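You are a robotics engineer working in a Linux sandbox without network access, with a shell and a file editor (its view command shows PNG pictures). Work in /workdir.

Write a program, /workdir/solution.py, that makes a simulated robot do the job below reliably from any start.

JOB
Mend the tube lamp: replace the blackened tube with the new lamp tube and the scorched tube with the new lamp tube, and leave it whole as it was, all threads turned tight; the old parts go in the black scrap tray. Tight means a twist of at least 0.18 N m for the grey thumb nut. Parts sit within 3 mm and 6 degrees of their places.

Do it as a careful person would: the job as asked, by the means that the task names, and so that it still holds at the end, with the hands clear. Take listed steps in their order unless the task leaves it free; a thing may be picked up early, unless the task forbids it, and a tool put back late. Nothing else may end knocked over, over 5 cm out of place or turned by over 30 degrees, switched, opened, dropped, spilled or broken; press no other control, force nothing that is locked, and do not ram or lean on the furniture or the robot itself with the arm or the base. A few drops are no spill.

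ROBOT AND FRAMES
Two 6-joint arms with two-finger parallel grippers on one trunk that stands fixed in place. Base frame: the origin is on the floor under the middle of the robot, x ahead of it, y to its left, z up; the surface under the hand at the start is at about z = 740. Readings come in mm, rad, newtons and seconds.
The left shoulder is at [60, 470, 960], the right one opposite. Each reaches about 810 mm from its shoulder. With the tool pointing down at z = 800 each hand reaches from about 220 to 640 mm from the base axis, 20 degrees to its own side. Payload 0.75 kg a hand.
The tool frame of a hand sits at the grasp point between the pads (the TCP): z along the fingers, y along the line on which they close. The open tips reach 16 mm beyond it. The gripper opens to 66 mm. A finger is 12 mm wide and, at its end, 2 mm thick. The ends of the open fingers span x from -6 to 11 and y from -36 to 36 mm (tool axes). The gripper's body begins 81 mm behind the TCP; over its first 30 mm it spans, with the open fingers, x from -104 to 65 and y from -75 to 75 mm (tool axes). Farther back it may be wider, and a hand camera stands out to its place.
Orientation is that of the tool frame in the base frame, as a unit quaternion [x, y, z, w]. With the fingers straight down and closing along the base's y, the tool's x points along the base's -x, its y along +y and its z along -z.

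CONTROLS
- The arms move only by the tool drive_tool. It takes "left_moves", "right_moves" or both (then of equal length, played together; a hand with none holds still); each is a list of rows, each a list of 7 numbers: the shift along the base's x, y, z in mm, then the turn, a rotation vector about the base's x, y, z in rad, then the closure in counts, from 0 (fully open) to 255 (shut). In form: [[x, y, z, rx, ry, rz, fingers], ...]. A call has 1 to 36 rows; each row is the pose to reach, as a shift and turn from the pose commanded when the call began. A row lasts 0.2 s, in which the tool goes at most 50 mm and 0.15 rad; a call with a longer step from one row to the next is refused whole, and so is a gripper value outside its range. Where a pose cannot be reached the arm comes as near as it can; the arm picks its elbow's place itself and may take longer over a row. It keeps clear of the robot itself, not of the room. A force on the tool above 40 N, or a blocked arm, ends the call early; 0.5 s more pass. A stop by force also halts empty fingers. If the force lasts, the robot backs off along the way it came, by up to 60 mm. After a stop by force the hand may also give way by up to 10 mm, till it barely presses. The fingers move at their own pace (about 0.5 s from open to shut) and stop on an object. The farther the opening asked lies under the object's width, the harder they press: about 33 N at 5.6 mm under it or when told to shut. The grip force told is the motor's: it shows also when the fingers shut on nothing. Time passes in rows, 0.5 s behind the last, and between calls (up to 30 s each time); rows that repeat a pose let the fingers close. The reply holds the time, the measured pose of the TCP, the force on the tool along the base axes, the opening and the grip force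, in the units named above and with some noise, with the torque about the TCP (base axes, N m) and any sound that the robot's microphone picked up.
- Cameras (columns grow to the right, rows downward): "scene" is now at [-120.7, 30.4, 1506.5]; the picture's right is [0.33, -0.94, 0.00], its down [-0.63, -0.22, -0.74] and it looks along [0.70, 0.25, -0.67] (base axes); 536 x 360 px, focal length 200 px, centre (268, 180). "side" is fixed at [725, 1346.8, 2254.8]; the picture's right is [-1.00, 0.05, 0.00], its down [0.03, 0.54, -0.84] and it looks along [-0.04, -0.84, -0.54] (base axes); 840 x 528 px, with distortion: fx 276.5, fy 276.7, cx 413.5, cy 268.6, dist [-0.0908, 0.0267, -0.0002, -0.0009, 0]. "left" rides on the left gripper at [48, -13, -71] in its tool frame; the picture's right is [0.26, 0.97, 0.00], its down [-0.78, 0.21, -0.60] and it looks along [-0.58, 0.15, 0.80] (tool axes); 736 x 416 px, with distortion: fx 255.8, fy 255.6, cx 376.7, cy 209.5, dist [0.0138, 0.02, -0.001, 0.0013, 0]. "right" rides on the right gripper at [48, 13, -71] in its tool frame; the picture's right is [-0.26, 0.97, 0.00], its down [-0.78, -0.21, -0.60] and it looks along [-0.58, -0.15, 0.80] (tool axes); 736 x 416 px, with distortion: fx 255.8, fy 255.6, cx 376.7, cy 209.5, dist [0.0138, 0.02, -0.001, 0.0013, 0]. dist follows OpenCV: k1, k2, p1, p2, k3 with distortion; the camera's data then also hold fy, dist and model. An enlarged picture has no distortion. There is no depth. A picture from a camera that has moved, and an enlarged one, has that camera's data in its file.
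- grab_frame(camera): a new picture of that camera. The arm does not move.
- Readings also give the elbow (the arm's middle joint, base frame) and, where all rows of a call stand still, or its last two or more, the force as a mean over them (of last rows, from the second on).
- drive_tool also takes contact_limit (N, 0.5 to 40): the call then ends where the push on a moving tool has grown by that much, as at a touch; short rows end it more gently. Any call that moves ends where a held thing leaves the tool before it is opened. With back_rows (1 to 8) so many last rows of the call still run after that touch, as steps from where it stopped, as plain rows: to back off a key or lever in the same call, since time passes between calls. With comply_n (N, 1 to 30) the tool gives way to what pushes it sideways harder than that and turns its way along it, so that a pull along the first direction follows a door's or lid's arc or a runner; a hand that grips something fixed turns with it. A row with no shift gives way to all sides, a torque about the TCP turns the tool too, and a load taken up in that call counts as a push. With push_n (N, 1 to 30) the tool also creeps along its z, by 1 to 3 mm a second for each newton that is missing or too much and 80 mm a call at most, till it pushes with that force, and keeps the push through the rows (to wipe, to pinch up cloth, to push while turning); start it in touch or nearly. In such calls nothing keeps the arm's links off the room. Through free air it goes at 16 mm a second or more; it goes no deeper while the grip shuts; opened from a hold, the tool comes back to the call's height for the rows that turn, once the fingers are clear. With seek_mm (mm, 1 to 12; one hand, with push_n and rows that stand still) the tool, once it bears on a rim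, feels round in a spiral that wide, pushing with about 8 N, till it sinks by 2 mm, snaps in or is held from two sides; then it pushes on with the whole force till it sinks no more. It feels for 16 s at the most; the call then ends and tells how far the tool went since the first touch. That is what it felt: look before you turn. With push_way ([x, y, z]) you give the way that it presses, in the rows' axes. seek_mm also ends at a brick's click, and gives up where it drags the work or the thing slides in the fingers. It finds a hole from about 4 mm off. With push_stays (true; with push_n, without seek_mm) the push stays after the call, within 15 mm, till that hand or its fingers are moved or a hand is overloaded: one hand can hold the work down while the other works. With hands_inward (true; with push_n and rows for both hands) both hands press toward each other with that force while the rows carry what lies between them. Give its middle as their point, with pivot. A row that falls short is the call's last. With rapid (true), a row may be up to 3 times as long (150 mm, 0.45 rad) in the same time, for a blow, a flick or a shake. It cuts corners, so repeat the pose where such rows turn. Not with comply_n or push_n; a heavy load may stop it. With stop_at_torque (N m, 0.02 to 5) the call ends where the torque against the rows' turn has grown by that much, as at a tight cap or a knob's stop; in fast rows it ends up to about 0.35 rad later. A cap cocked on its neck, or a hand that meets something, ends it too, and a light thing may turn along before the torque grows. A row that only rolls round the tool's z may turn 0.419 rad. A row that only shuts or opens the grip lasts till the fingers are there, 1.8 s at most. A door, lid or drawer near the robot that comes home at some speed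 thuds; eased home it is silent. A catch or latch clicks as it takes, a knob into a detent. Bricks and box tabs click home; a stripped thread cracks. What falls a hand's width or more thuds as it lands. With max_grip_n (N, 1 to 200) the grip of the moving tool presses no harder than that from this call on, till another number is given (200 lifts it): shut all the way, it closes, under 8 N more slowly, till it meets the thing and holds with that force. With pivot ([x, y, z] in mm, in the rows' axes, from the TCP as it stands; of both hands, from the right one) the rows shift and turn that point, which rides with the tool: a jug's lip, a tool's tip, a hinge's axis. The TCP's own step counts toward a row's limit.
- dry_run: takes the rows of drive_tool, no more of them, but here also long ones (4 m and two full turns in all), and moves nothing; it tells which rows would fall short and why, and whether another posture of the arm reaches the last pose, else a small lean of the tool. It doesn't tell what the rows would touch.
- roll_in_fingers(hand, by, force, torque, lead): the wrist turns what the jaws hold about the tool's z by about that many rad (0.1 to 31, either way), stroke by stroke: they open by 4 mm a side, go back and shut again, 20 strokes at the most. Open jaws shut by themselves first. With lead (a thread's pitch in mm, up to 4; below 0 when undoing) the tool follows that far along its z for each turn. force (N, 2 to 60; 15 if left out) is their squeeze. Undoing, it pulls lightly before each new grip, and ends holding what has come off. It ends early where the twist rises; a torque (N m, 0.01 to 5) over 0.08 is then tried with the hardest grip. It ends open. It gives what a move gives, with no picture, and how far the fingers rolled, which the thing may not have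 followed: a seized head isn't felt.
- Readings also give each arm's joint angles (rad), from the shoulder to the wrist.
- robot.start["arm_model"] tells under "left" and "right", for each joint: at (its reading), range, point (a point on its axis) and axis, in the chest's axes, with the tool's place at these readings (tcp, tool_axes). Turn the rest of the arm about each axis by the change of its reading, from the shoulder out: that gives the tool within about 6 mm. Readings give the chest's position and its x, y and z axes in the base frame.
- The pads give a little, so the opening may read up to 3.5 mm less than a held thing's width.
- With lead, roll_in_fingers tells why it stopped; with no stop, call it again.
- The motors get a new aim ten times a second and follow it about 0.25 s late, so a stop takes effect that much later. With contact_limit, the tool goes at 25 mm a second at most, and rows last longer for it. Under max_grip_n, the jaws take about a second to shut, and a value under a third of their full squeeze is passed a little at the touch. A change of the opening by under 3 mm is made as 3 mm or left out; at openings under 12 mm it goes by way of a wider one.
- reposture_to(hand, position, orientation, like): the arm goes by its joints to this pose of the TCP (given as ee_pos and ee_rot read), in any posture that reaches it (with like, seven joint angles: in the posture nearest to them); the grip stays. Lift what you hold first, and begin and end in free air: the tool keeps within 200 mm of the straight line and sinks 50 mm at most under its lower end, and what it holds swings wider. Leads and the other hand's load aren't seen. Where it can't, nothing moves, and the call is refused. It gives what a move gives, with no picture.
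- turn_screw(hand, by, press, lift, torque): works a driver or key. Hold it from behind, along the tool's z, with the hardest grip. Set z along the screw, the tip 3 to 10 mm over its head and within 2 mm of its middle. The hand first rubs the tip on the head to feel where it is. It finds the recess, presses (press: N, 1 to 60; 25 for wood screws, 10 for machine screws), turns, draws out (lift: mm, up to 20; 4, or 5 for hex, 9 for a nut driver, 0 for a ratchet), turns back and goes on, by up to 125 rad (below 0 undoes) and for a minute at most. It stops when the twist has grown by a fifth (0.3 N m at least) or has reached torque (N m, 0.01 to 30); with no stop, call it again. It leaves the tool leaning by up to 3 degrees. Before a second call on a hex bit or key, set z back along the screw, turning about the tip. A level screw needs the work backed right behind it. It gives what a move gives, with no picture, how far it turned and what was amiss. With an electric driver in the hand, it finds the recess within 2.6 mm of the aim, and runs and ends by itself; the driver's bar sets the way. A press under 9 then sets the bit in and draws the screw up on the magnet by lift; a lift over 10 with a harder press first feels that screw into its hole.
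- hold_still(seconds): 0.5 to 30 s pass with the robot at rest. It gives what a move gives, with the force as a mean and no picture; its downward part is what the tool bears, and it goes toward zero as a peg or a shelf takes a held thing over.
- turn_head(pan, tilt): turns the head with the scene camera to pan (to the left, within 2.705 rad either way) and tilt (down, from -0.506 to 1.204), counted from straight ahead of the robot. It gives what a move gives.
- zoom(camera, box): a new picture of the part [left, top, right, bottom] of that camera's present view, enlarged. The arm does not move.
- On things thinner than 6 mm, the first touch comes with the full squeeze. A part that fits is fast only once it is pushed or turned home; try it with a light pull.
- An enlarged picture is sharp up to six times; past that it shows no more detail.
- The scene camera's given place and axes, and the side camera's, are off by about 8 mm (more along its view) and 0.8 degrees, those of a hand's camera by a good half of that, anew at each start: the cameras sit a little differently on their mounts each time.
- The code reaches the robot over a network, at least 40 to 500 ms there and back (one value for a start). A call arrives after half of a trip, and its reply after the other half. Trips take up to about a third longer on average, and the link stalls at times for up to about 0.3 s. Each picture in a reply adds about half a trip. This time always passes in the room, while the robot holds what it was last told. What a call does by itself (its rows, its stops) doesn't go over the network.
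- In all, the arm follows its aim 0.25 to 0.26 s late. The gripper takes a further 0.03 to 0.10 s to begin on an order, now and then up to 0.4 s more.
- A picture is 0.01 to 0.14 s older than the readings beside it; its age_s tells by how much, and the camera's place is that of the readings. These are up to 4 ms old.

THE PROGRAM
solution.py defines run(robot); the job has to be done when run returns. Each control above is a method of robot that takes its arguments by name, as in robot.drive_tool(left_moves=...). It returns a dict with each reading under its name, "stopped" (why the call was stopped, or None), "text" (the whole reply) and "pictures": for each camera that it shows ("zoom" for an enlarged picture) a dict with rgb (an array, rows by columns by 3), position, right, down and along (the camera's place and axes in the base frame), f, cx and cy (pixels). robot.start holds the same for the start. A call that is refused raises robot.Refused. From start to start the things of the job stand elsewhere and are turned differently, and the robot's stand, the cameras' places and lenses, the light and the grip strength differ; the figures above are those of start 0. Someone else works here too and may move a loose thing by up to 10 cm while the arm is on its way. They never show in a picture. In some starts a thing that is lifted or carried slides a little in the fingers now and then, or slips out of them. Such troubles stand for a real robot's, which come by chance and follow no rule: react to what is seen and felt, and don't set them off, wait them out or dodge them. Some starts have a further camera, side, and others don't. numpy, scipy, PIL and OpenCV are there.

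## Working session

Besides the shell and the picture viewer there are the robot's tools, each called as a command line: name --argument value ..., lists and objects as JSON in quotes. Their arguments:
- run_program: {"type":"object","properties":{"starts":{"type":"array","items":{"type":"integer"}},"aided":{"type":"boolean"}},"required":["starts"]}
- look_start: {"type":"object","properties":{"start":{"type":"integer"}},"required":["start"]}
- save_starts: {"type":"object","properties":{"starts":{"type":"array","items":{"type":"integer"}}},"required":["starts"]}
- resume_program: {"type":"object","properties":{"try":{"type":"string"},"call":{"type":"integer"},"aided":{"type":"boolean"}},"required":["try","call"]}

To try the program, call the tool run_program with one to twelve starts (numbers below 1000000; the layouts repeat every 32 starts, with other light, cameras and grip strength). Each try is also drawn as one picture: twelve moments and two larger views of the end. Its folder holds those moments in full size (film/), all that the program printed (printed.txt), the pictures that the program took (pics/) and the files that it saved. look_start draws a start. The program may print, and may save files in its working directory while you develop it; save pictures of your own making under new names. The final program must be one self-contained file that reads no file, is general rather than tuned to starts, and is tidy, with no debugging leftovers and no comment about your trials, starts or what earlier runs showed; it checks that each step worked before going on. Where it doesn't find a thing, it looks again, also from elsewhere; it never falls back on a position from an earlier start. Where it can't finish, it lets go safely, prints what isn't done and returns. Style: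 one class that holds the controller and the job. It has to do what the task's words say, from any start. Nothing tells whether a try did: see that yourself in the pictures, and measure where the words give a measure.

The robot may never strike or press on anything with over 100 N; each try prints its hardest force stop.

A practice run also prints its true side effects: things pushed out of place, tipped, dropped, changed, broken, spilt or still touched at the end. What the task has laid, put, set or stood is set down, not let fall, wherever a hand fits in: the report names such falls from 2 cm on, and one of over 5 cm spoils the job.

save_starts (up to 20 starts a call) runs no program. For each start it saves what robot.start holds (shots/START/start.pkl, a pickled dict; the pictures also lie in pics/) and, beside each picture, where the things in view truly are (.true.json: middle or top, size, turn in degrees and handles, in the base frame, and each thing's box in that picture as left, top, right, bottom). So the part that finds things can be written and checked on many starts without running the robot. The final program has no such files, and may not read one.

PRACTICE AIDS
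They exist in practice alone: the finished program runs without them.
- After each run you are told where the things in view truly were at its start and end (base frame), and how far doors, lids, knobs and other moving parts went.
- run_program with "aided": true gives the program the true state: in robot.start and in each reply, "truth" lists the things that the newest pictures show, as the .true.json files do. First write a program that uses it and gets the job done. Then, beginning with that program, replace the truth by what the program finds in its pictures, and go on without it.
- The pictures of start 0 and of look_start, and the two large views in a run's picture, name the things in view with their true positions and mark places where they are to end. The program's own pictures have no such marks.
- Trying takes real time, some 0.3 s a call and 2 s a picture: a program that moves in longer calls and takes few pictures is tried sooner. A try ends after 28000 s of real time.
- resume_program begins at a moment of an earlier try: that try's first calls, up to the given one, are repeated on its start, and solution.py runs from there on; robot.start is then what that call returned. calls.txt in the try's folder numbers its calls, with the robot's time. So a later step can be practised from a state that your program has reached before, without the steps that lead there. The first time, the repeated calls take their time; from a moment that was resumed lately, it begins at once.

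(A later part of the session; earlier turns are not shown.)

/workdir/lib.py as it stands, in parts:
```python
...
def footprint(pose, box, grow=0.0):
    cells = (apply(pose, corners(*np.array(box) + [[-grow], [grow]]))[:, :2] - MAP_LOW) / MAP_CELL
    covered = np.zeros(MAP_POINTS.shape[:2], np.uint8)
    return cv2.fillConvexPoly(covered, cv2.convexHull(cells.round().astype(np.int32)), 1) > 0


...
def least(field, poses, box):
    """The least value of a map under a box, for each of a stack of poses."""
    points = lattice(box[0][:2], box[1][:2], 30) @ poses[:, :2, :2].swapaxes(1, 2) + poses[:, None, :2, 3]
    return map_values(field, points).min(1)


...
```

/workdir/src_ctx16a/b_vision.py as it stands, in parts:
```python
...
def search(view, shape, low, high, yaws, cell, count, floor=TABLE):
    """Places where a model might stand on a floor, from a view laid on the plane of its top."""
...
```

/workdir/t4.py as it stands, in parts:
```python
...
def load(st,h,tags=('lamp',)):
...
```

View /workdir/v/a.png

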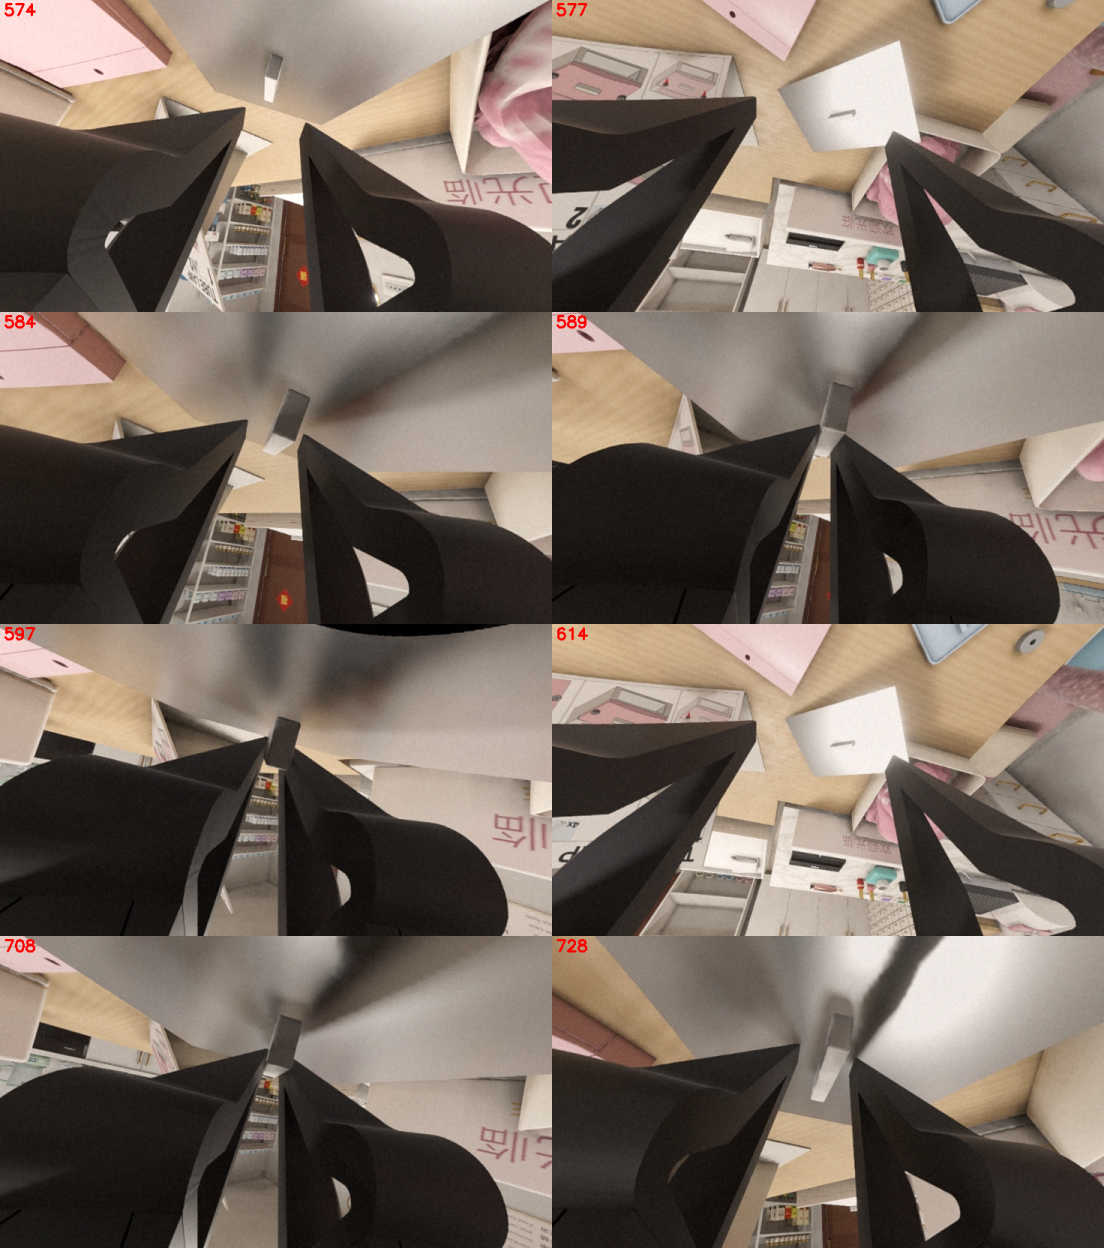

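```bash
cd /workdir && cat src/f_plan.py; grep -h "reflector place" runs/05[57]_start*/out.txt runs/062_start*/out.txt | tr '\n' ';'; ls -d runs/0[3-6]*_start{4,36,68,100,132,164,196,228,260,292,324} 2>/dev/null
```

```text
    # ---- planning

    def room(self, *things):
        """The distance of each of the map's cells from the trays, the loose things and the given ones."""
        covered = [footprint(thing.pose, thing.box) for thing in (self.stock, self.scrap, *self.loose, *things)]
        return depths(~np.any(covered, 0))

    def from_lamp(self):
        return depths(~footprint(self.lamp.pose, LAMP_BOX))

    def hand_is_clear(self, poses, *obstacles):
        """For a stack of poses, whether the hand's body keeps off the lamp, the clutter and any (map, height) given."""
        body = hand_points(poses)[:, HAND_POINTS[:, 2] < -50]
        clear = np.ones(len(poses), bool)
        for distances, height in ((self.from_lamp(), 124), (self.from_clutter, 250), *obstacles):
            clear &= ((map_values(distances, body) > 12) | (body[..., 2] > TABLE + height)).all(1)
        return clear

    def holder_margin(self, lamps):
        """The right arm's margin for pressing on the middle of the lamp's rear housing."""
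        place = facing(self.right, lamps @ shift(0, 125, FLANGE))
        return np.max([self.lifted_margin(self.right, place @ pinch([0, 0, 0], 0, lean), 30) for lean in (35, 50)], 0)

    def holder_grip(self, socket, brace):
        """How the right hand best presses on the lamp, in line with a socket and clear of the left hand there."""
        arm, lamp, grips, worth = self.right, resting(self.lamp), [], []
        in_line = SOCKETS[socket][0, 3]
        places = [shift(x, y - brace, FLANGE) for x in np.linspace(in_line + 20, 115, 11) for y in (114, 128)]
        places += [shift(124, y, 88) for y in (-45, 45)]
        tilts = list(product(range(-20, 41, 20), (20, 30, 38, 44), (0, 45, -45, 90, -90, 145, -145)))
        for swing, lean, roll in tilts:
            tilt = hand([0, 0, 0], swing, lean) @ turn(Z, roll)
            tips = apply(tilt, TIPS)
            grips += list(facing(arm, lamp @ places) @ shift(*-tips[tips[:, 2].argmin()]) @ tilt)
            worth += [(in_line - place[0, 3]) / 2 - abs(place[1, 3] - 100) / 20
                      - abs(swing) / 8 - ((lean - 30) / 8) ** 2 - abs(roll) / 50 for place in places]
        grips, worth = np.array(grips), worth + np.random.default_rng(self.tries).normal(0, 2 * self.tries, len(worth))
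        worth -= 40 * np.maximum(abs(solve(arm, grips)[:, 5]) - 2.55, 0)
        clear = self.hand_is_clear(grips, (self.room(), 80), (-self.from_edge, 45))
        margins = self.lifted_margin(arm, grips, 30)
        usable = np.flatnonzero(clear & (margins > 0))
        busy = [lamp @ SOCKETS[socket] @ shift(0, y, z) @ BASE_GRIP
                for y, z in ((2, 0), (-18, 0), (-18, 35), (0, 35), (-30, 70), (-30, 120))]
        if len(usable):
            gaps = hand_gaps(grips[usable], busy)
            best = (worth[usable] + 2 * np.minimum(gaps, 27) + 400 * np.minimum(margins[usable], 0.08)).argmax()
            g = inverse(lamp) @ grips[usable[best]]; print("holder", socket, apply(g, [5, 0, 16])[:2].round(), tilts[usable[best] // len(places)], gaps[best].round(), margins[usable[best]].round(2))  #D
            if gaps[best] > 18:
                return inverse(lamp) @ grips[usable[best]]
        return None

    def nut_margins(self, lamps, side):
        return np.array([self.lifted_margin(arm, facing(arm, lamps @ shift(side * STUD_X, 0, FLANGE)) @ NUT_GRIP, 30)
                         for arm in self.arms])

    def working_margin(self, lamps):
        """How well the arms reach all that they have to do on the lamp, for a stack of its poses."""
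        margins = [self.lifted_margin(self.left, lamps @ socket @ shift(y=y) @ BASE_GRIP, 40)
                   for socket in SOCKETS[::3] for y in (4, -18)]
        margins += [self.nut_margins(lamps, side).max(0) for side in SIDES]
        return np.min([*margins, self.holder_margin(lamps)], 0)

    def choose_grip(self, thing, *poses):
        """The arm and the grip that suit a thing best in all of these poses."""
        def worth(option):
            arm, grip = option
            return min(*self.lifted_margin(arm, np.array(poses) @ grip), 0.2) - 0.3 * (1 + grip[2, 2]) - 0.01 * arm.sign
        return max(product(self.arms, thing.grips), key=worth)

    def long_grip(self, arm, thing, grip):
        """For a grip that is too far away: one that takes the thing as if it lay level, leaning outward if need be."""
        upright, leans = levelled(thing.pose, grip[:3, 3]) @ grip, np.arange(0, 25, 2)
        tips, across = apply(upright, TIPS).mean(0), facing(arm, upright)[:3, 1]
        poses = np.array([shift(z=lean / 5) @ about(tips, turn(across, -lean)) @ upright for lean in leans])
        margins = self.reach_margin(arm, poses) - (poses[:, 2, 2] > -0.58)
        best = (np.minimum(margins, 0.02) - leans / 250).argmax()
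        if margins[best] < -0.04:
            raise InterruptedError(f"the {thing.name} is out of reach")
        return inverse(thing.pose) @ poses[best]

    def plate_margins(self, plate, poses):
        """The margins for holding the hood or the reflector, by arm and grip."""
        return np.array([self.lifted_margin(arm, poses @ grip, 70) for arm in self.arms for grip in plate.grips])

    def plate_places(self, plate, room, overhang):
        """The poses in which a plate can lie on the table, and how clear of other things each is."""
        roomy = (np.minimum(room, self.from_clutter) > 80) & (self.from_edge > 50)
        points = MAP_POINTS[::2, ::2][roomy[::2, ::2]]
        places = arrange(points[points[:, 0] < 720] - plate.box[0][2] * Z, np.arange(-180, 180, 10))
        clear = np.min([least(self.from_clutter, places, plate.box) - 10, least(room, places, plate.box),
                        least(self.from_edge, places, plate.box) + overhang], 0)
        return places[clear > 5], clear[clear > 5]

    def way_is_clear(self, plate, start, end):
        """Whether a plate can be carried from one pose to the other without coming near the clutter."""
        arm, grip = self.choose_grip(plate, start, end)
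        path = self.route(arm, solve(arm, start @ grip) - arm.offsets, end @ grip, 200, 1)
        poses = np.array([forward(arm, q + arm.offsets) for q in path]) @ inverse(grip)
        return least(self.from_clutter, poses, plate.box).min() > 15

    def lamp_can_slide(self, goal, room):
        """Whether the lamp gets to a pose without coming nearer to anything than it is now, or than is safe."""
        here = resting(self.lamp)
        steps = np.linspace(0, difference(goal, here), 9)
        poses = np.array([shift(*step[:3]) @ here @ rotation(step[3:]) for step in steps])
        gaps = least(np.minimum(room, self.from_clutter), poses, LAMP_BOX)
        return gaps.min() >= min(gaps[0] - 2, 12)

    def plan_bench(self, stay):
        """Where the lamp is best worked on (None: where it is), and where its hood can wait meanwhile.

        stay is what it is worth, in mm of dragging, to leave the lamp where it stands."""
        here, room = resting(self.lamp), self.room()
        steps = np.array([[x, y, 0] for x in range(-150, 151, 10) for y in range(-300, 201, 10)])
        lamps = np.concatenate([[here], arrange(here[:3, 3] + steps, yaw_of(here) + np.arange(-70, 21, 10))])
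        cost = np.linalg.norm(lamps[:, :2, 3] - here[:2, 3], axis=1)
        cost += 3 * np.degrees(np.arccos(np.clip(lamps[:, :2, 0] @ here[:2, 0], -1, 1)))
        cost += 1.2 * np.maximum(waist_lever(self.left, lamps, lamps[:, :3, 1]) - 250, 0)
        spare = np.min([least(self.from_clutter, lamps, LAMP_BOX) - 10, least(self.from_edge, lamps, LAMP_BOX),
                        least(room, lamps, LAMP_BOX) - 35, 100 * self.working_margin(lamps) - 2], 0)
        spare[0] = min(least(room, lamps[:1], LAMP_BOX)[0] - 35, 100 * self.working_margin(here) - 2)
        cost[1:] += 12 * np.maximum(12 - spare[1:], 0)
        cost[0] += (150 - 40 * spare[0]) * (spare[0] < 0) - stay

        hoods, clear = self.plate_places(self.hood, room, 40)
        reaches = self.plate_margins(self.hood, hoods) > 0.08

        plans = []
        for k in np.argsort(cost)[:250]:
            if plans and cost[k] > min(plan.cost for plan in plans):
                break
            usable = np.flatnonzero(reaches[self.plate_margins(self.hood, lamps[k]) > (0.12 if k else 0.03)].any(0))
            if not len(usable) or not self.lamp_can_slide(lamps[k], room):
                continue
            from_lamp = depths(~footprint(lamps[k], LAMP_BOX)) - 6 * (k > 0)
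            gap = np.minimum(clear[usable], least(from_lamp, hoods[usable], HOOD_BOX))
            extra = 8 * np.maximum(28 - gap, 0) + np.linalg.norm(hoods[usable, :2, 3] - lamps[k][:2, 3], axis=1) / 20
            for j in shortlist(extra):
                if gap[j] > 5 and self.way_is_clear(self.hood, lamps[k], hoods[usable[j]]):
                    plans.append(Record(lamp=lamps[k] if k else None, hood=hoods[usable[j]], cost=cost[k] + extra[j]))
                    plans[-1].gap, plans[-1].spare = gap[j], spare[k]  #D
                    break
        if not plans:
            raise RuntimeError("there is no room for the hood")
        return min(plans, key=lambda plan: plan.cost)

    def reflector_place(self):
        """Where the reflector can wait: on the table if there is room, else on the hood."""
        plate, lamp = self.reflector, resting(self.lamp)
        places, clear = self.plate_places(plate, self.room(self.lamp, Record(pose=self.hood.place, box=HOOD_BOX)), 0)
        reached = (self.plate_margins(plate, places) > 0.08)[self.plate_margins(plate, lamp) > 0.03].any(0)
        places, clear = places[reached], clear[reached]
        for k in shortlist(8 * np.maximum(30 - clear, 0) + np.linalg.norm(places[:, :2, 3] - lamp[:2, 3], axis=1) / 20):
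            if clear[k] > 10 and self.way_is_clear(plate, lamp, places[k]):
                print("reflector place", places[k][:2, 3], clear[k].round())  #D
                return places[k]
        return None

    def nut_place(self, arm):
        """A bare spot near the arm's hand where a nut is out of the way and the hand has room round it."""
        plates = [Record(pose=plate.place, box=plate.box)
                  for plate in (self.hood, self.reflector) if plate.place is not None]
        from_tall = np.minimum(self.from_lamp(), self.from_clutter)[::2, ::2].ravel()
        from_low = np.minimum(self.room(*plates) - 10, self.from_edge)[::2, ::2].ravel()
        places = facing(arm, arrange(MAP_POINTS[::2, ::2].reshape(-1, 3), [0]))
        clear = np.min([from_tall - 110, from_low - 35, 50 * self.lifted_margin(arm, places @ NUT_GRIP, 80) - 5], 0)
        far = np.linalg.norm(places[:, :3, 3] - self.tool(arm)[:3, 3], axis=1)
        best = (np.minimum(clear, 15) + np.minimum(from_tall, 170) / 20 - far / 100).argmax()
        print("nut place", places[best][:2, 3], clear[best].round(), from_tall[best].round())  #D
        return places[best]

    def nut_grip(self, nut):
        """A grip on a loose nut, as upright as the things round it allow; another one at each try."""
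        grips = np.array([pinch(3 * Z, heading, lean) for lean in (0, 20, -20, 35)
                          for heading in sorted(range(-150, 151, 30), key=abs)])
        usable = grips[self.hand_is_clear(nut.pose @ grips) & (self.lifted_margin(nut.arm, nut.pose @ grips) > 0.03)]
        if not len(usable):
            raise InterruptedError("the hand can't get at the nut")
        return usable[self.tries % len(usable)]

    def bare_place(self, arm):
        """A spot of the table where the hand can leave whatever it carries."""
        thing = arm.thing
        room = np.min([self.room(self.lamp), self.from_edge, self.from_clutter - 40], 0)
        places = arrange(MAP_POINTS[::4, ::4].reshape(-1, 3) - thing.box[0][2] * Z, range(0, 360, 20))
        reach = 150 * self.lifted_margin(arm, places @ inverse(arm.held))
        return places[np.minimum(least(room, places, thing.box), reach).argmax()]
reflector place [ 700. -450.] 25.0;reflector place [490. 330.] 15.0;reflector place [ 690. -430.] 14.0;reflector place [500. 240.] 25.0;reflector place [ 630. -170.] 29.0;reflector place [490. 330.] 15.0;reflector place [610. 360.] 27.0;reflector place [600. 150.] 15.0;reflector place [670. 470.] 34.0;reflector place [ 580. -150.] 31.0;reflector place [680. 520.] 12.0;reflector place [710. 410.] 20.0;reflector place [ 310. -230.] 15.0;reflector place [ 380. -140.] 20.0;reflector place [ 590. -470.] 30.0;reflector place [510. 300.] 26.0;reflector place [ 630. -170.] 32.0;reflector place [ 700. -450.] 25.0;reflector place [530. 300.] 20.0;reflector place [460. 330.] 18.0;reflector place [ 370. -130.] 27.0;reflector place [610. 360.] 27.0;reflector place [ 550. -140.] 18.0;reflector place [ 600. -150.] 15.0;runs/038_start132
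runs/039_start132
runs/050_start260
runs/057_start292
```

```bash
cd /workdir && python3 -c "
import cv2,numpy as np
N=(577,614,652,688)
ims=[cv2.resize(cv2.imread(f'runs/063_start356/pics/{n:03d}_left.png')[0:300,200:620],None,fx=1.7,fy=1.7,interpolation=cv2.INTER_CUBIC) for n in N]
for im,n in zip(ims,N): cv2.putText(im,str(n),(5,20),0,.7,(0,0,255),2)
cv2.imwrite('v/a.png',np.vstack([np.hstack(ims[i:i+2]) for i in range(0,4,2)]))"; grep -n "reflector" runs/057_start292/out.txt | cut -c1-170 | head -40; grep -n "def reflector_model" -A22 src/c_models.py; grep -n "REFLECTOR_BOX" src/c_models.py
```

```text
18:reflector place [680. 520.] 12.0
84:[252] l grasped reflector t=512 p=[  4.9   0.6 103.5] F=[ 2.5 -3.3  2.7] Tz=0.12 w=7.3 f=33.1
85:  [254] l held reflector share 0.83 sup 45 sc 26 cov 0.21 sp 0.2 moved [ 0.2  0.2 -0.8] [-0.1 -0.2 -0.1]
87:  [257] l held reflector share 0.58 sup 33 sc 8 cov 0.16 sp 0.2 moved [ 0.1 -0.7  0.6] [-1.6 -3.8  0.6]
268:  [530] l fix reflector share 0.95 sup 107 sc 74 cov 0.55 sp 0.3 moved [  7.   10.4 -34.1] [-8.6 -1.7  1.7]
269:  [532] l fix reflector share 1.00 sup 93 sc 68 cov 0.50 sp 0.3 moved [-0.1  0.4  0. ] [ 0.4  0.  -0.4]
270:  [534] l fix reflector share 0.99 sup 102 sc 75 cov 0.50 sp 0.2 moved [ 0.2  0.4 -0.2] [-0.1 -0.1  0.2]
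271:  [536] l fix reflector share 0.97 sup 95 sc 68 cov 0.46 sp 0.2 moved [ 0.3 -0.4  0.1] [ 0.  -0.   0.1]
273:[539] l grasped reflector t=1124 p=[  3.2   0.1 105.4] F=[ 4.6  1.3 -0.2] Tz=0.02 w=7.3 f=33.7
274:  [541] l held reflector share 1.00 sup 51 sc 36 cov 0.24 sp 0.2 moved [-0.2  0.2  0.2] [-0.1 -0.2  0.1]
275:  [544] l held reflector share 0.87 sup 45 sc 27 cov 0.21 sp 0.2 moved [ 0.   0.2 -0.3] [-0.2 -0.  -0.1]
284:CHECKPOINT reflector 556 1167.2
146:def reflector_model():
147-    return model(*reflector_edges(), (0, 0, 86), plate_face(84.5))
148-
149-
150-def tube_model(with_plug=True):
151-    return model(*tube_edges(with_plug), (0, -12, 0))
152-
153-
154-def nut_model():
155-    return model([ring(13.5 * Z, 12.72, 61, 1), ring(ZERO, 12.72, 61, -1), ring(14 * Z, 3.3, 10)], centre=14 * Z)
156-
157-
158-def scrap_model():
159-    """The black tray: the inside of its rim and the outside of its foot."""
160-    edges = []
161-    for out, half, length in ((X, 64, 104), (Y, 104, 64)):
162-        for way in (-out, out):
163-            along = (length - 10) * np.cross(Z, way)
164-            for middle, face in ((half * way + 29 * Z, 0.15 * Z - way), ((half - 0.5) * way, way)):
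165-                edges.append(line(middle - along, middle + along, [face], round(length / 20) * 8, kind="rim"))
166-    return model(edges, centre=(0, 0, 29))
167-
168-
14:REFLECTOR_BOX = (-113, -75, 57), (113, 75, 99)
```

View /workdir/v/a.png

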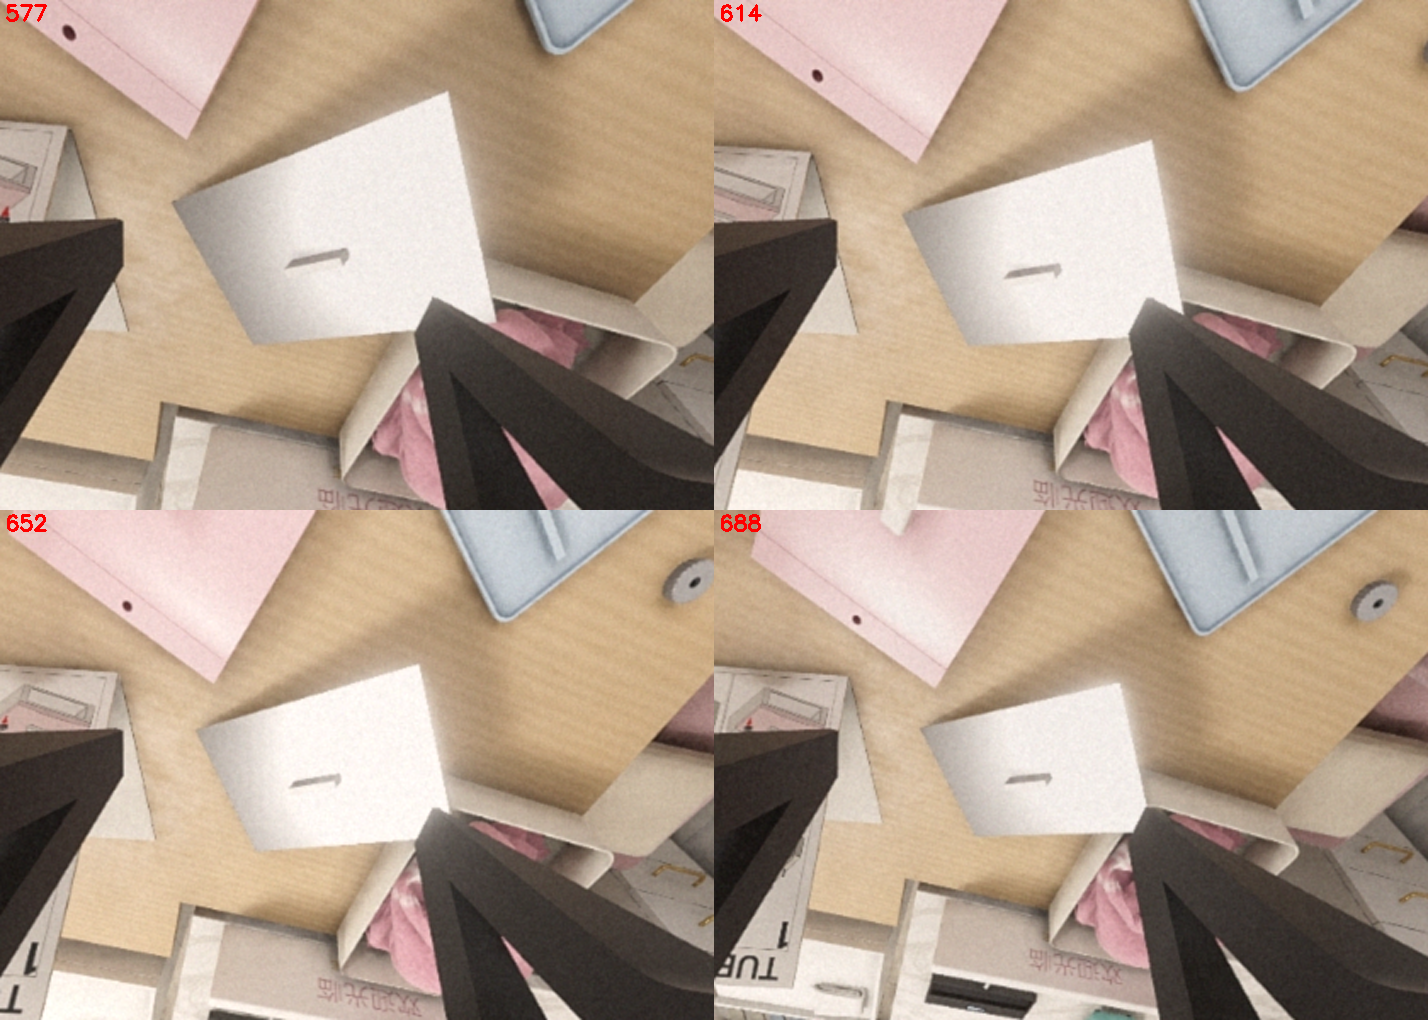

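```bash
cd /workdir && sed -n 84,92p runs/057_start292/out.txt | cut -c1-170; python3 - <<'EOF'
import glob,re
for f in sorted(glob.glob('runs/05[57]_start*/out.txt')+glob.glob('runs/062_start*/out.txt')+glob.glob('runs/044_start*/out.txt')):
    L=open(f).read().split('\n'); out=[]
    place=[l[16:] for l in L if l.startswith('reflector place')]
    for i,l in enumerate(L):
        if re.search(r'\] [lr] down \d',l) and not re.search(r'\] [lr] down \d',L[i+1]):
            j=i
            while ' held ' not in L[j]: j-=1
            name=L[j].split(' held ')[1].split(' share')[0]
            if name in('hood','reflector'):
                z=float(l.split('p=[')[1].split(']')[0].split()[2])
                rot=[float(x) for x in L[j].split('[')[-1][:-1].split()]
                nxt=next((m for m in L[i:] if re.search(r'(fix|find) '+name,m)),'')
                mv=nxt.split('moved')[-1]
                out.append(f'{name[0]} z={z:.0f} pivot={rot[1]:.0f} then{mv}')
    print(f[5:17],place,' | '.join(out))
EOF
```

```text
[252] l grasped reflector t=512 p=[  4.9   0.6 103.5] F=[ 2.5 -3.3  2.7] Tz=0.12 w=7.3 f=33.1
  [254] l held reflector share 0.83 sup 45 sc 26 cov 0.21 sp 0.2 moved [ 0.2  0.2 -0.8] [-0.1 -0.2 -0.1]
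      loose 8.2 0.58 tight -0.5 0.46
  [257] l held reflector share 0.58 sup 33 sc 8 cov 0.16 sp 0.2 moved [ 0.1 -0.7  0.6] [-1.6 -3.8  0.6]
[259] l down 1 t=537 p=[ 17.3  -0.8 -13.7] F=[-11.9  -3.7  17.9] Tz=0.01 w=8.1 f=33.5
CHECKPOINT open_up 263 550.0
  [266] l fix lamp share 0.89 sup 325 sc 220 cov 0.41 sp 0.2 moved [-0.3 -1.  -0.3] [-0.2 -0.3  0. ]
shades [ 65.   62.   59.2 211.  212.  214.  100.   69.2  52.2 210.2 211.2 213.2]
  [271] r fix lamp share 0.83 sup 361 sc 246 cov 0.57 sp 0.2 moved [-0.1  0.5  0.1] [0.3 0.2 0.1]
044_start200 ['[ 310. -230.] 15.0'] h z=0 pivot=0 then [-0.6 -0.5  0.1] [-0.1 -0.4  0.1] | r z=4 pivot=0 then [ 1.4  2.4 -7.4] [-10.8  -0.6   0.4]
044_start201 [] h z=-0 pivot=-0 then [ 1.  -0.3  0.1] [-0.1 -0.1  0. ] | r z=-3 pivot=-0 then [ 0.9  1.4 -0.5] [-4.2 -1.   0.3] | h z=-1 pivot=-0 then [27.6 -6.6  0.5] [-0.2 -1.8 -0.7]
044_start202 ['[ 560. -170.] 17.0'] h z=0 pivot=0 then | r z=6 pivot=-0 then
044_start203 [] h z=-2 pivot=0 then [ 0.5 -0.6 -0.4] [-0.1  0.1 -0.1] | r z=-4 pivot=-0 then [ 0.7  2.  -3.2] [-5.2 -1.   0.7] | h z=-1 pivot=-1 then [ 0.5  0.1 -0.2] [ 0.4 -0.5  0. ]
044_start210 [] h z=2 pivot=0 then | r z=1 pivot=0 then [ 0.6  0.  -1.4] [-5.3 -0.6  0.1] | r z=-1 pivot=0 then [ 2.9  2.1 -4.6] [-6.  -0.6  0.3]
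044_start213 [] h z=2 pivot=0 then [ 0.6 -0.  -0.7] [-0.6 -0.3  0.2] | r z=-1 pivot=-0 then [ 1.7  0.5 -1.9] [-5.3 -1.1  0.8]
044_start214 ['[420. 360.] 30.0'] h z=-5 pivot=0 then [-0.2 -0.8 -0.1] [-0.2 -0.2 -0.2] | r z=4 pivot=0 then [ 0.4  2.6 -7.5] [-10.4  -0.5   0.3]
044_start215 ['[610. 360.] 27.0'] h z=3 pivot=0 then [-0.2 -0.1  0.2] [ 0.  -0.8  0.1] | r z=3 pivot=-0 then [-1.   2.5 -7.9] [-10.9   0.7   0.3]
044_start219 ['[580. 320.] 25.0'] h z=-1 pivot=0 then [ 0.   0.3 -0.2] [-0.2 -0.3 -0.1] | r z=4 pivot=-0 then [ 0.   2.2 -8.9] [-10.8  -0.6   0.1]
044_start220 ['[ 590. -140.] 16.0'] h z=-0 pivot=0 then | r z=3 pivot=-0 then
044_start225 ['[ 580. -150.] 31.0'] h z=0 pivot=-0 then [-0.4  0.7  0.4] [-0.3 -0.4 -0.1] | r z=4 pivot=0 then [ 0.5  1.6 -8.6] [-9.6 -0.8 -0. ] | r z=4 pivot=-0 then [ 0.7  1.7 -8.2] [-9.5 -0.9  0.3]
044_start243 ['[ 620. -240.] 31.0'] h z=-1 pivot=0 then [-0.4 -0.1  0. ] [-0.1  0.1 -0.1] | r z=2 pivot=0 then [  1.1   2.7 -10.1] [-11.2  -0.4  -0. ]
055_start202 ['[ 700. -450.] 25.0'] h z=0 pivot=-0 then [-1.  -0.2  0.2] [ 0.6 -0.1 -0.4] | r z=4 pivot=-0 then [ 1.7  1.9 -8.1] [-10.1  -1.   -0.6]
055_start203 [] h z=-3 pivot=-10 then | r z=-2 pivot=6 then
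055_start210 ['[490. 330.] 15.0'] h z=3 pivot=0 then [ 1.4  1.  -0.2] [ 0.  -0.5  0.1] | r z=4 pivot=-0 then [-0.4  2.1 -7.6] [-10.7   0.4  -0.3]
055_start213 ['[ 690. -430.] 14.0'] h z=-1 pivot=0 then [-0.1 -0.2 -0.2] [ 0.6 -0.2 -0.4] | r z=3 pivot=-0 then [ 1.4  1.6 -9.5] [-10.3  -0.7   0.1]
055_start258 [] h z=-1 pivot=0 then | r z=-4 pivot=-0 then
055_start259 ['[500. 240.] 25.0'] h z=0 pivot=-0 then [ 0.5  0.5 -0.3] [ 0.4 -0.6  0. ] | r z=4 pivot=-0 then [ 0.4  2.3 -8.3] [-10.3  -0.7  -0.1]
055_start262 ['[ 630. -170.] 29.0'] h z=-1 pivot=-0 then [-0.6  0.1 -0. ] [-0.2 -0.  -0.1] | r z=6 pivot=-0 then [ 0.9  1.8 -6.8] [-9.9 -0.7 -0.1] | r z=5 pivot=-0 then [ 2.3  2.5 -7.8] [-9.9 -1.  -0.2]
055_start274 ['[490. 330.] 15.0'] h z=3 pivot=0 then [0.1 0.6 0. ] [-0.1 -0.7 -0.4] | r z=4 pivot=0 then [ 0.1  2.1 -8.3] [-10.4   1.1  -0.2]
055_start276 [] h z=-0 pivot=-0 then [-0.9  0.5 -0.1] [ 0.2 -0.  -0.2] | r z=-0 pivot=0 then [-0.5 -0.2  0.4] [-5.   1.1 -0. ]
055_start279 ['[610. 360.] 27.0'] h z=2 pivot=-0 then [ 0.2 -0.3  0.1] [-0.1 -0.7  0.1] | r z=7 pivot=-0 then [-0.8  2.  -5.8] [-11.    0.7  -0. ]
055_start280 [] h z=-0 pivot=-0 then [ 0.4  0.2 -0.8] [0.2 0.3 0.2] | r z=-3 pivot=0 then [-2.   2.1 -3.3] [-5.   0.6 -0.7]
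055_start284 ['[600. 150.] 15.0'] h z=-0 pivot=-0 then [-0.1 -0.1  0. ] [-0.   0.1  0. ] | r z=6 pivot=-0 then [ -1.3   1.4 -10.8] [-11.    0.8   0. ] | r z=4 pivot=-0 then [-4.4  1.  -2.8] [-12.5   1.1  -0.6]
057_start203 [] h z=-2 pivot=0 then [ 0.3 -0.3 -0.5] [-0.1 -0.3  0. ] | r z=-4 pivot=0 then [ 1.1  1.6 -2.9] [-5.3 -0.7  0.5]
057_start258 [] h z=-1 pivot=0 then [-0.6  0.9 -0.2] [-0.5 -0.4 -0.1] | r z=-3 pivot=-0 then [1.3 0.3 0.1] [-4.7 -0.1  0.9]
057_start288 ['[670. 470.] 34.0'] h z=-2 pivot=-0 then [ 0.5 -0.1 -0.1] [ 0.  -0.4 -0.1] | r z=1 pivot=0 then [-0.2  2.6 -9.5] [-9.9  0.4  0.1]
057_start289 ['[ 580. -150.] 31.0'] h z=0 pivot=-0 then [ 3.5  0.5 -0.2] [-0.3 -0.7 -0. ] | r z=3 pivot=-0 then [ 0.4  1.9 -9.3] [-9.9 -0.7  0.4] | h z=1 pivot=0 then [ 0.6  0.4 -0.4] [-0.1 -0.6 -0.1]
057_start292 ['[680. 520.] 12.0'] h z=-0 pivot=0 then [ 0.4 -0.2 -0.2] [-0.3  0.  -0. ] | r z=-14 pivot=-4 then [  7.   10.4 -34.1] [-8.6 -1.7  1.7]
057_start293 [] h z=-1 pivot=-0 then [-0.4 -0.1 -0. ] [ 0.1 -0.1 -0.1] | r z=-4 pivot=0 then [-0.2  0.9 -2.2] [-5.   0.5 -0.4]
057_start295 ['[710. 410.] 20.0'] h z=-2 pivot=0 then [0.  0.1 0.2] [ 0.1 -0.  -0. ] | r z=2 pivot=-0 then [-1.2  2.3 -7.9] [-10.5   0.6  -0.4]
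057_start296 ['[ 310. -230.] 15.0'] h z=0 pivot=0 then [-0.5 -0.4 -0. ] [-0.4 -0.1  0.1] | r z=6 pivot=-0 then [ 1.9  1.9 -5.7] [-10.5  -0.9   0.5]
057_start297 [] h z=-1 pivot=-0 then [-0.5  0.3 -0.1] [-0.   0.  -0.1] | r z=-2 pivot=-0 then [-0.6 -0.3 -0.6] [-5.3  0.8 -0.7]
057_start300 [] h z=-1 pivot=-0 then [-0.5 -0.1  0.2] [-0.1  0.4 -0.2] | r z=-3 pivot=0 then [-0.7  0.9 -0.4] [-5.8  0.7  0.3]
057_start305 ['[ 380. -140.] 20.0'] h z=0 pivot=0 then [ 0.2  0.  -0.2] [-0.3 -0.1 -0.1] | r z=2 pivot=-0 then [-0.   2.6 -9.1] [-10.5   0.    0.4]
057_start319 ['[ 590. -470.] 30.0'] h z=-1 pivot=0 then [0.4 0.4 0.3] [-0.1  0.   0.1] | r z=1 pivot=-0 then [  0.4   2.1 -10.1] [-10.4  -0.3  -0.1]
062_start322 [] h z=-1 pivot=0 then [1.4 0.3 0.1] [-0.7 -0.3  0. ] | r z=-3 pivot=-0 then [ 0.8  1.2 -1.5] [-3.8 -0.7  0.3]
062_start323 ['[510. 300.] 26.0'] h z=0 pivot=0 then [-21.8 -45.8  -0.6] [0.  0.1 0.9] | r z=4 pivot=0 then [-0.5  2.5 -7.8] [-10.7   0.2  -0.1]
062_start325 [] h z=-1 pivot=-0 then [ 0.2  0.2 -0.3] [ 0.4  0.3 -0. ] | r z=-3 pivot=-0 then [ 0.1  0.5 -1.3] [-4.7  0.6 -0.4]
062_start326 ['[ 630. -170.] 32.0'] h z=-1 pivot=0 then [ 0.1  0.2 -0. ] [-0.   0.3 -0.1] | r z=6 pivot=-0 then [ 0.6  1.9 -7.8] [-9.8 -0.7  0.2]
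062_start330 ['[ 700. -450.] 25.0'] h z=1 pivot=0 then [1.1 0.  0. ] [ 0.7 -0.6 -0.1] | r z=4 pivot=0 then [ 0.9  2.1 -8.1] [-9.6 -0.8  0.1]
062_start331 [] h z=-2 pivot=0 then [ 0.4 -0.2 -0.4] [-0.3 -0.3  0.1] | r z=-4 pivot=0 then [ 0.8  0.7 -1.6] [-4.2 -0.9  0.7]
062_start337 ['[530. 300.] 20.0'] h z=0 pivot=0 then [ 0.1 -0.1  0. ] [-0.1 -0.1 -0.1] | r z=3 pivot=-0 then [ 0.1  2.5 -8.7] [-10.2   0.6  -0.1]
062_start338 ['[460. 330.] 18.0'] h z=1 pivot=0 then [ 4.6  0.4 -0.3] [ 0.9 -0.3 -0.3] | r z=7 pivot=-0 then [-0.4  1.2 -5.3] [-10.5   0.8  -0.3]
062_start341 ['[ 370. -130.] 27.0'] h z=-0 pivot=0 then [ 0.3  0.  -0.5] [-0.2 -0.6  0. ] | r z=3 pivot=-0 then [ 1.3  3.4 -8.4] [-9.2 -0.6  0.1] | r z=7 pivot=-0 then [-11.6 -17.5   2.3] [-12.7  -3.2  -0.9]
062_start343 ['[610. 360.] 27.0'] h z=3 pivot=-0 then [-1.1  0.3  0.4] [-0.4 -0.6  0.1] | r z=3 pivot=-0 then [-0.3  2.6 -9. ] [-10.8   0.5   0.1]
062_start344 ['[ 550. -140.] 18.0'] h z=1 pivot=-0 then [-0.5  0.1 -1.1] [-0.   0.6  0.2] | r z=2 pivot=0 then [ 0.3  2.3 -8.1] [-10.   -0.4   0.3]
062_start348 ['[ 600. -150.] 15.0'] h z=-0 pivot=0 then [0.2 0.1 0.2] [ 0.6 -0.4 -0.1] | r z=3 pivot=0 then [-6.1 -6.2  5.7] [ 3.9  1.4 -0.7]
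```

```bash
cd /workdir && cat py; cat > t99.py <<'EOF'
from lib import *
import glob
tiles=[]
for f in sorted(glob.glob('runs/05[57]_start*/state_arrange_bench.pkl')+glob.glob('runs/062_start*/state_arrange_bench.pkl'),key=lambda f:int(f[14:17])%32):
    s=Record(**pickle.load(open(f,'rb')))
    im=np.full(s.from_clutter.shape+(3,),255,np.uint8); im[s.from_edge<=0]=(200,200,200); im[s.from_clutter<=0]=(60,60,60)
    out=[]
    for p,c in ((s.hood,(0,0,255)),(s.reflector,(255,0,0))):
        if p.place is not None:
            im[footprint(p.place,p.box)]=c; out.append(f'{p.name} {p.place[:2,3]} clutter gap {least(s.from_clutter,p.place[None],p.box)[0]:.0f}')
    for t in (s.lamp,s.stock,s.scrap): im[footprint(t.pose,t.box)]=(0,180,0)
    print(int(f[14:17])%32,f[5:17],out)
    im=cv2.resize(np.ascontiguousarray(im),None,fx=1.2,fy=1.2,interpolation=0); cv2.putText(im,f'{int(f[14:17])%32}',(3,14),0,.5,(0,0,0)); tiles.append(im)
cv2.imwrite('v/a.png',np.vstack([np.hstack(tiles[i:i+9]) for i in range(0,36,9)]))
EOF
./py t99.py; grep -n "def wood_likeness" -A32 src/b_vision.py src/c_models.py | cut -d- -f3- | cut -c1-140
```

```text
#!/bin/bash
PYTHONPATH=/workdir:$PYTHONPATH exec python3 "$@"
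0 057_start288 ['hood [500. 320.] clutter gap 130', 'reflector [670. 470.] clutter gap 44']
1 057_start289 ['hood [ 320. -190.] clutter gap 70', 'reflector [ 580. -150.] clutter gap 41']
2 057_start258 ['hood [330. -80.] clutter gap 40']
2 055_start258 ['hood [330. -80.] clutter gap 40']
2 062_start322 ['hood [330. -80.] clutter gap 40']
3 055_start259 ['hood [ 620. -200.] clutter gap 89', 'reflector [500. 240.] clutter gap 35']
3 062_start323 ['hood [ 630. -200.] clutter gap 82', 'reflector [510. 300.] clutter gap 36']
4 057_start292 ['hood [520. 340.] clutter gap 40', 'reflector [680. 520.] clutter gap 22']
5 057_start293 ['hood [560. 290.] clutter gap 35']
5 062_start325 ['hood [540. 330.] clutter gap 43']
6 055_start262 ['hood [430. 320.] clutter gap 103', 'reflector [ 630. -170.] clutter gap 76']
6 062_start326 ['hood [450. 330.] clutter gap 80', 'reflector [ 630. -170.] clutter gap 76']
7 057_start295 ['hood [540. 220.] clutter gap 49', 'reflector [710. 410.] clutter gap 30']
8 057_start296 ['hood [490. 290.] clutter gap 40', 'reflector [ 310. -230.] clutter gap 90']
9 057_start297 ['hood [430. 380.] clutter gap 140']
10 055_start202 ['hood [ 580. -210.] clutter gap 43', 'reflector [ 700. -450.] clutter gap 85']
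10 062_start330 ['hood [ 580. -210.] clutter gap 43', 'reflector [ 700. -450.] clutter gap 85']
11 055_start203 ['hood [690. 320.] clutter gap 33']
11 057_start203 ['hood [690. 320.] clutter gap 31']
11 062_start331 ['hood [690. 320.] clutter gap 32']
12 057_start300 ['hood [550. 350.] clutter gap 54']
17 057_start305 ['hood [ 630. -330.] clutter gap 45', 'reflector [ 380. -140.] clutter gap 110']
17 062_start337 ['hood [ 620. -330.] clutter gap 50', 'reflector [530. 300.] clutter gap 32']
18 055_start274 ['hood [ 620. -280.] clutter gap 113', 'reflector [490. 330.] clutter gap 25']
18 055_start210 ['hood [ 620. -330.] clutter gap 140', 'reflector [490. 330.] clutter gap 25']
18 062_start338 ['hood [ 660. -320.] clutter gap 90', 'reflector [460. 330.] clutter gap 55']
20 055_start276 ['hood [350. 420.] clutter gap 70']
21 055_start213 ['hood [ 580. -220.] clutter gap 43', 'reflector [ 690. -430.] clutter gap 80']
21 062_start341 ['hood [ 620. -400.] clutter gap 175', 'reflector [ 370. -130.] clutter gap 110']
23 055_start279 ['hood [ 670. -380.] clutter gap 75', 'reflector [610. 360.] clutter gap 38']
23 062_start343 ['hood [ 670. -380.] clutter gap 75', 'reflector [610. 360.] clutter gap 38']
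24 055_start280 ['hood [ 300. -160.] clutter gap 70']
24 062_start344 ['hood [ 300. -160.] clutter gap 70', 'reflector [ 550. -140.] clutter gap 53']
28 055_start284 ['hood [ 350. -130.] clutter gap 70', 'reflector [600. 150.] clutter gap 25']
28 062_start348 ['hood [ 360. -140.] clutter gap 70', 'reflector [ 600. -150.] clutter gap 25']
31 057_start319 ['hood [ 380. -220.] clutter gap 80', 'reflector [ 590. -470.] clutter gap 72']
src/b_vision.py:256:def wood_likeness(views, lamp):
    """For one camera's views laid on the table: near 1 where they show wood, less elsewhere, nan where blind."""
    label = apply(lamp, [[s * 115, y, FLANGE] for s in SIDES for y in (105, 120, 135)])
    white = np.median(tint(np.concatenate([sample(view, label) for view in views] + [[[200] * 3]])), axis=0)
    tints = []
    for view in views:
        view = Record(**{**vars(view), "blocked": view.blocked.copy()})
        block(view, apply(lamp, corners(*LAMP_BOX)))
        image, blind = top_view(view, TABLE, MAP_LOW, MAP_HIGH, MAP_CELL)
        tints.append(np.where((blind | (image.min(2) > 215))[..., None], np.nan, tint(image) - white))
    tints = np.array(tints, np.float32)
    middle = tints[:, (abs(MAP_POINTS[..., :2] - [450, 150]) < [150, 500]).all(2)].reshape(-1, 2)
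    wood = np.median(middle[middle[:, 1] > np.nanmedian(middle[:, 1])], axis=0)
    return (tints @ wood - abs(tints @ [wood[1], -wood[0]])) / (wood @ wood)


def sample(view, points, step=(0, 0)):
    """The colours that a view shows at points, or some pixels beside them."""
    spots = pixels(view, points)
    cells = spots[is_clear(view, spots)].round().astype(int) + step
    return view.image[cells[:, 1], cells[:, 0]].astype(float)


def roughness(view, points):
    """The share of the points at which a view shows an edge."""
    slopes = [sample(view, points, step) - sample(view, points, -step) for step in np.eye(2, dtype=int)]
    return (np.hypot(*slopes).max(1) > 12).sum() / (len(slopes[0]) + 20)
```

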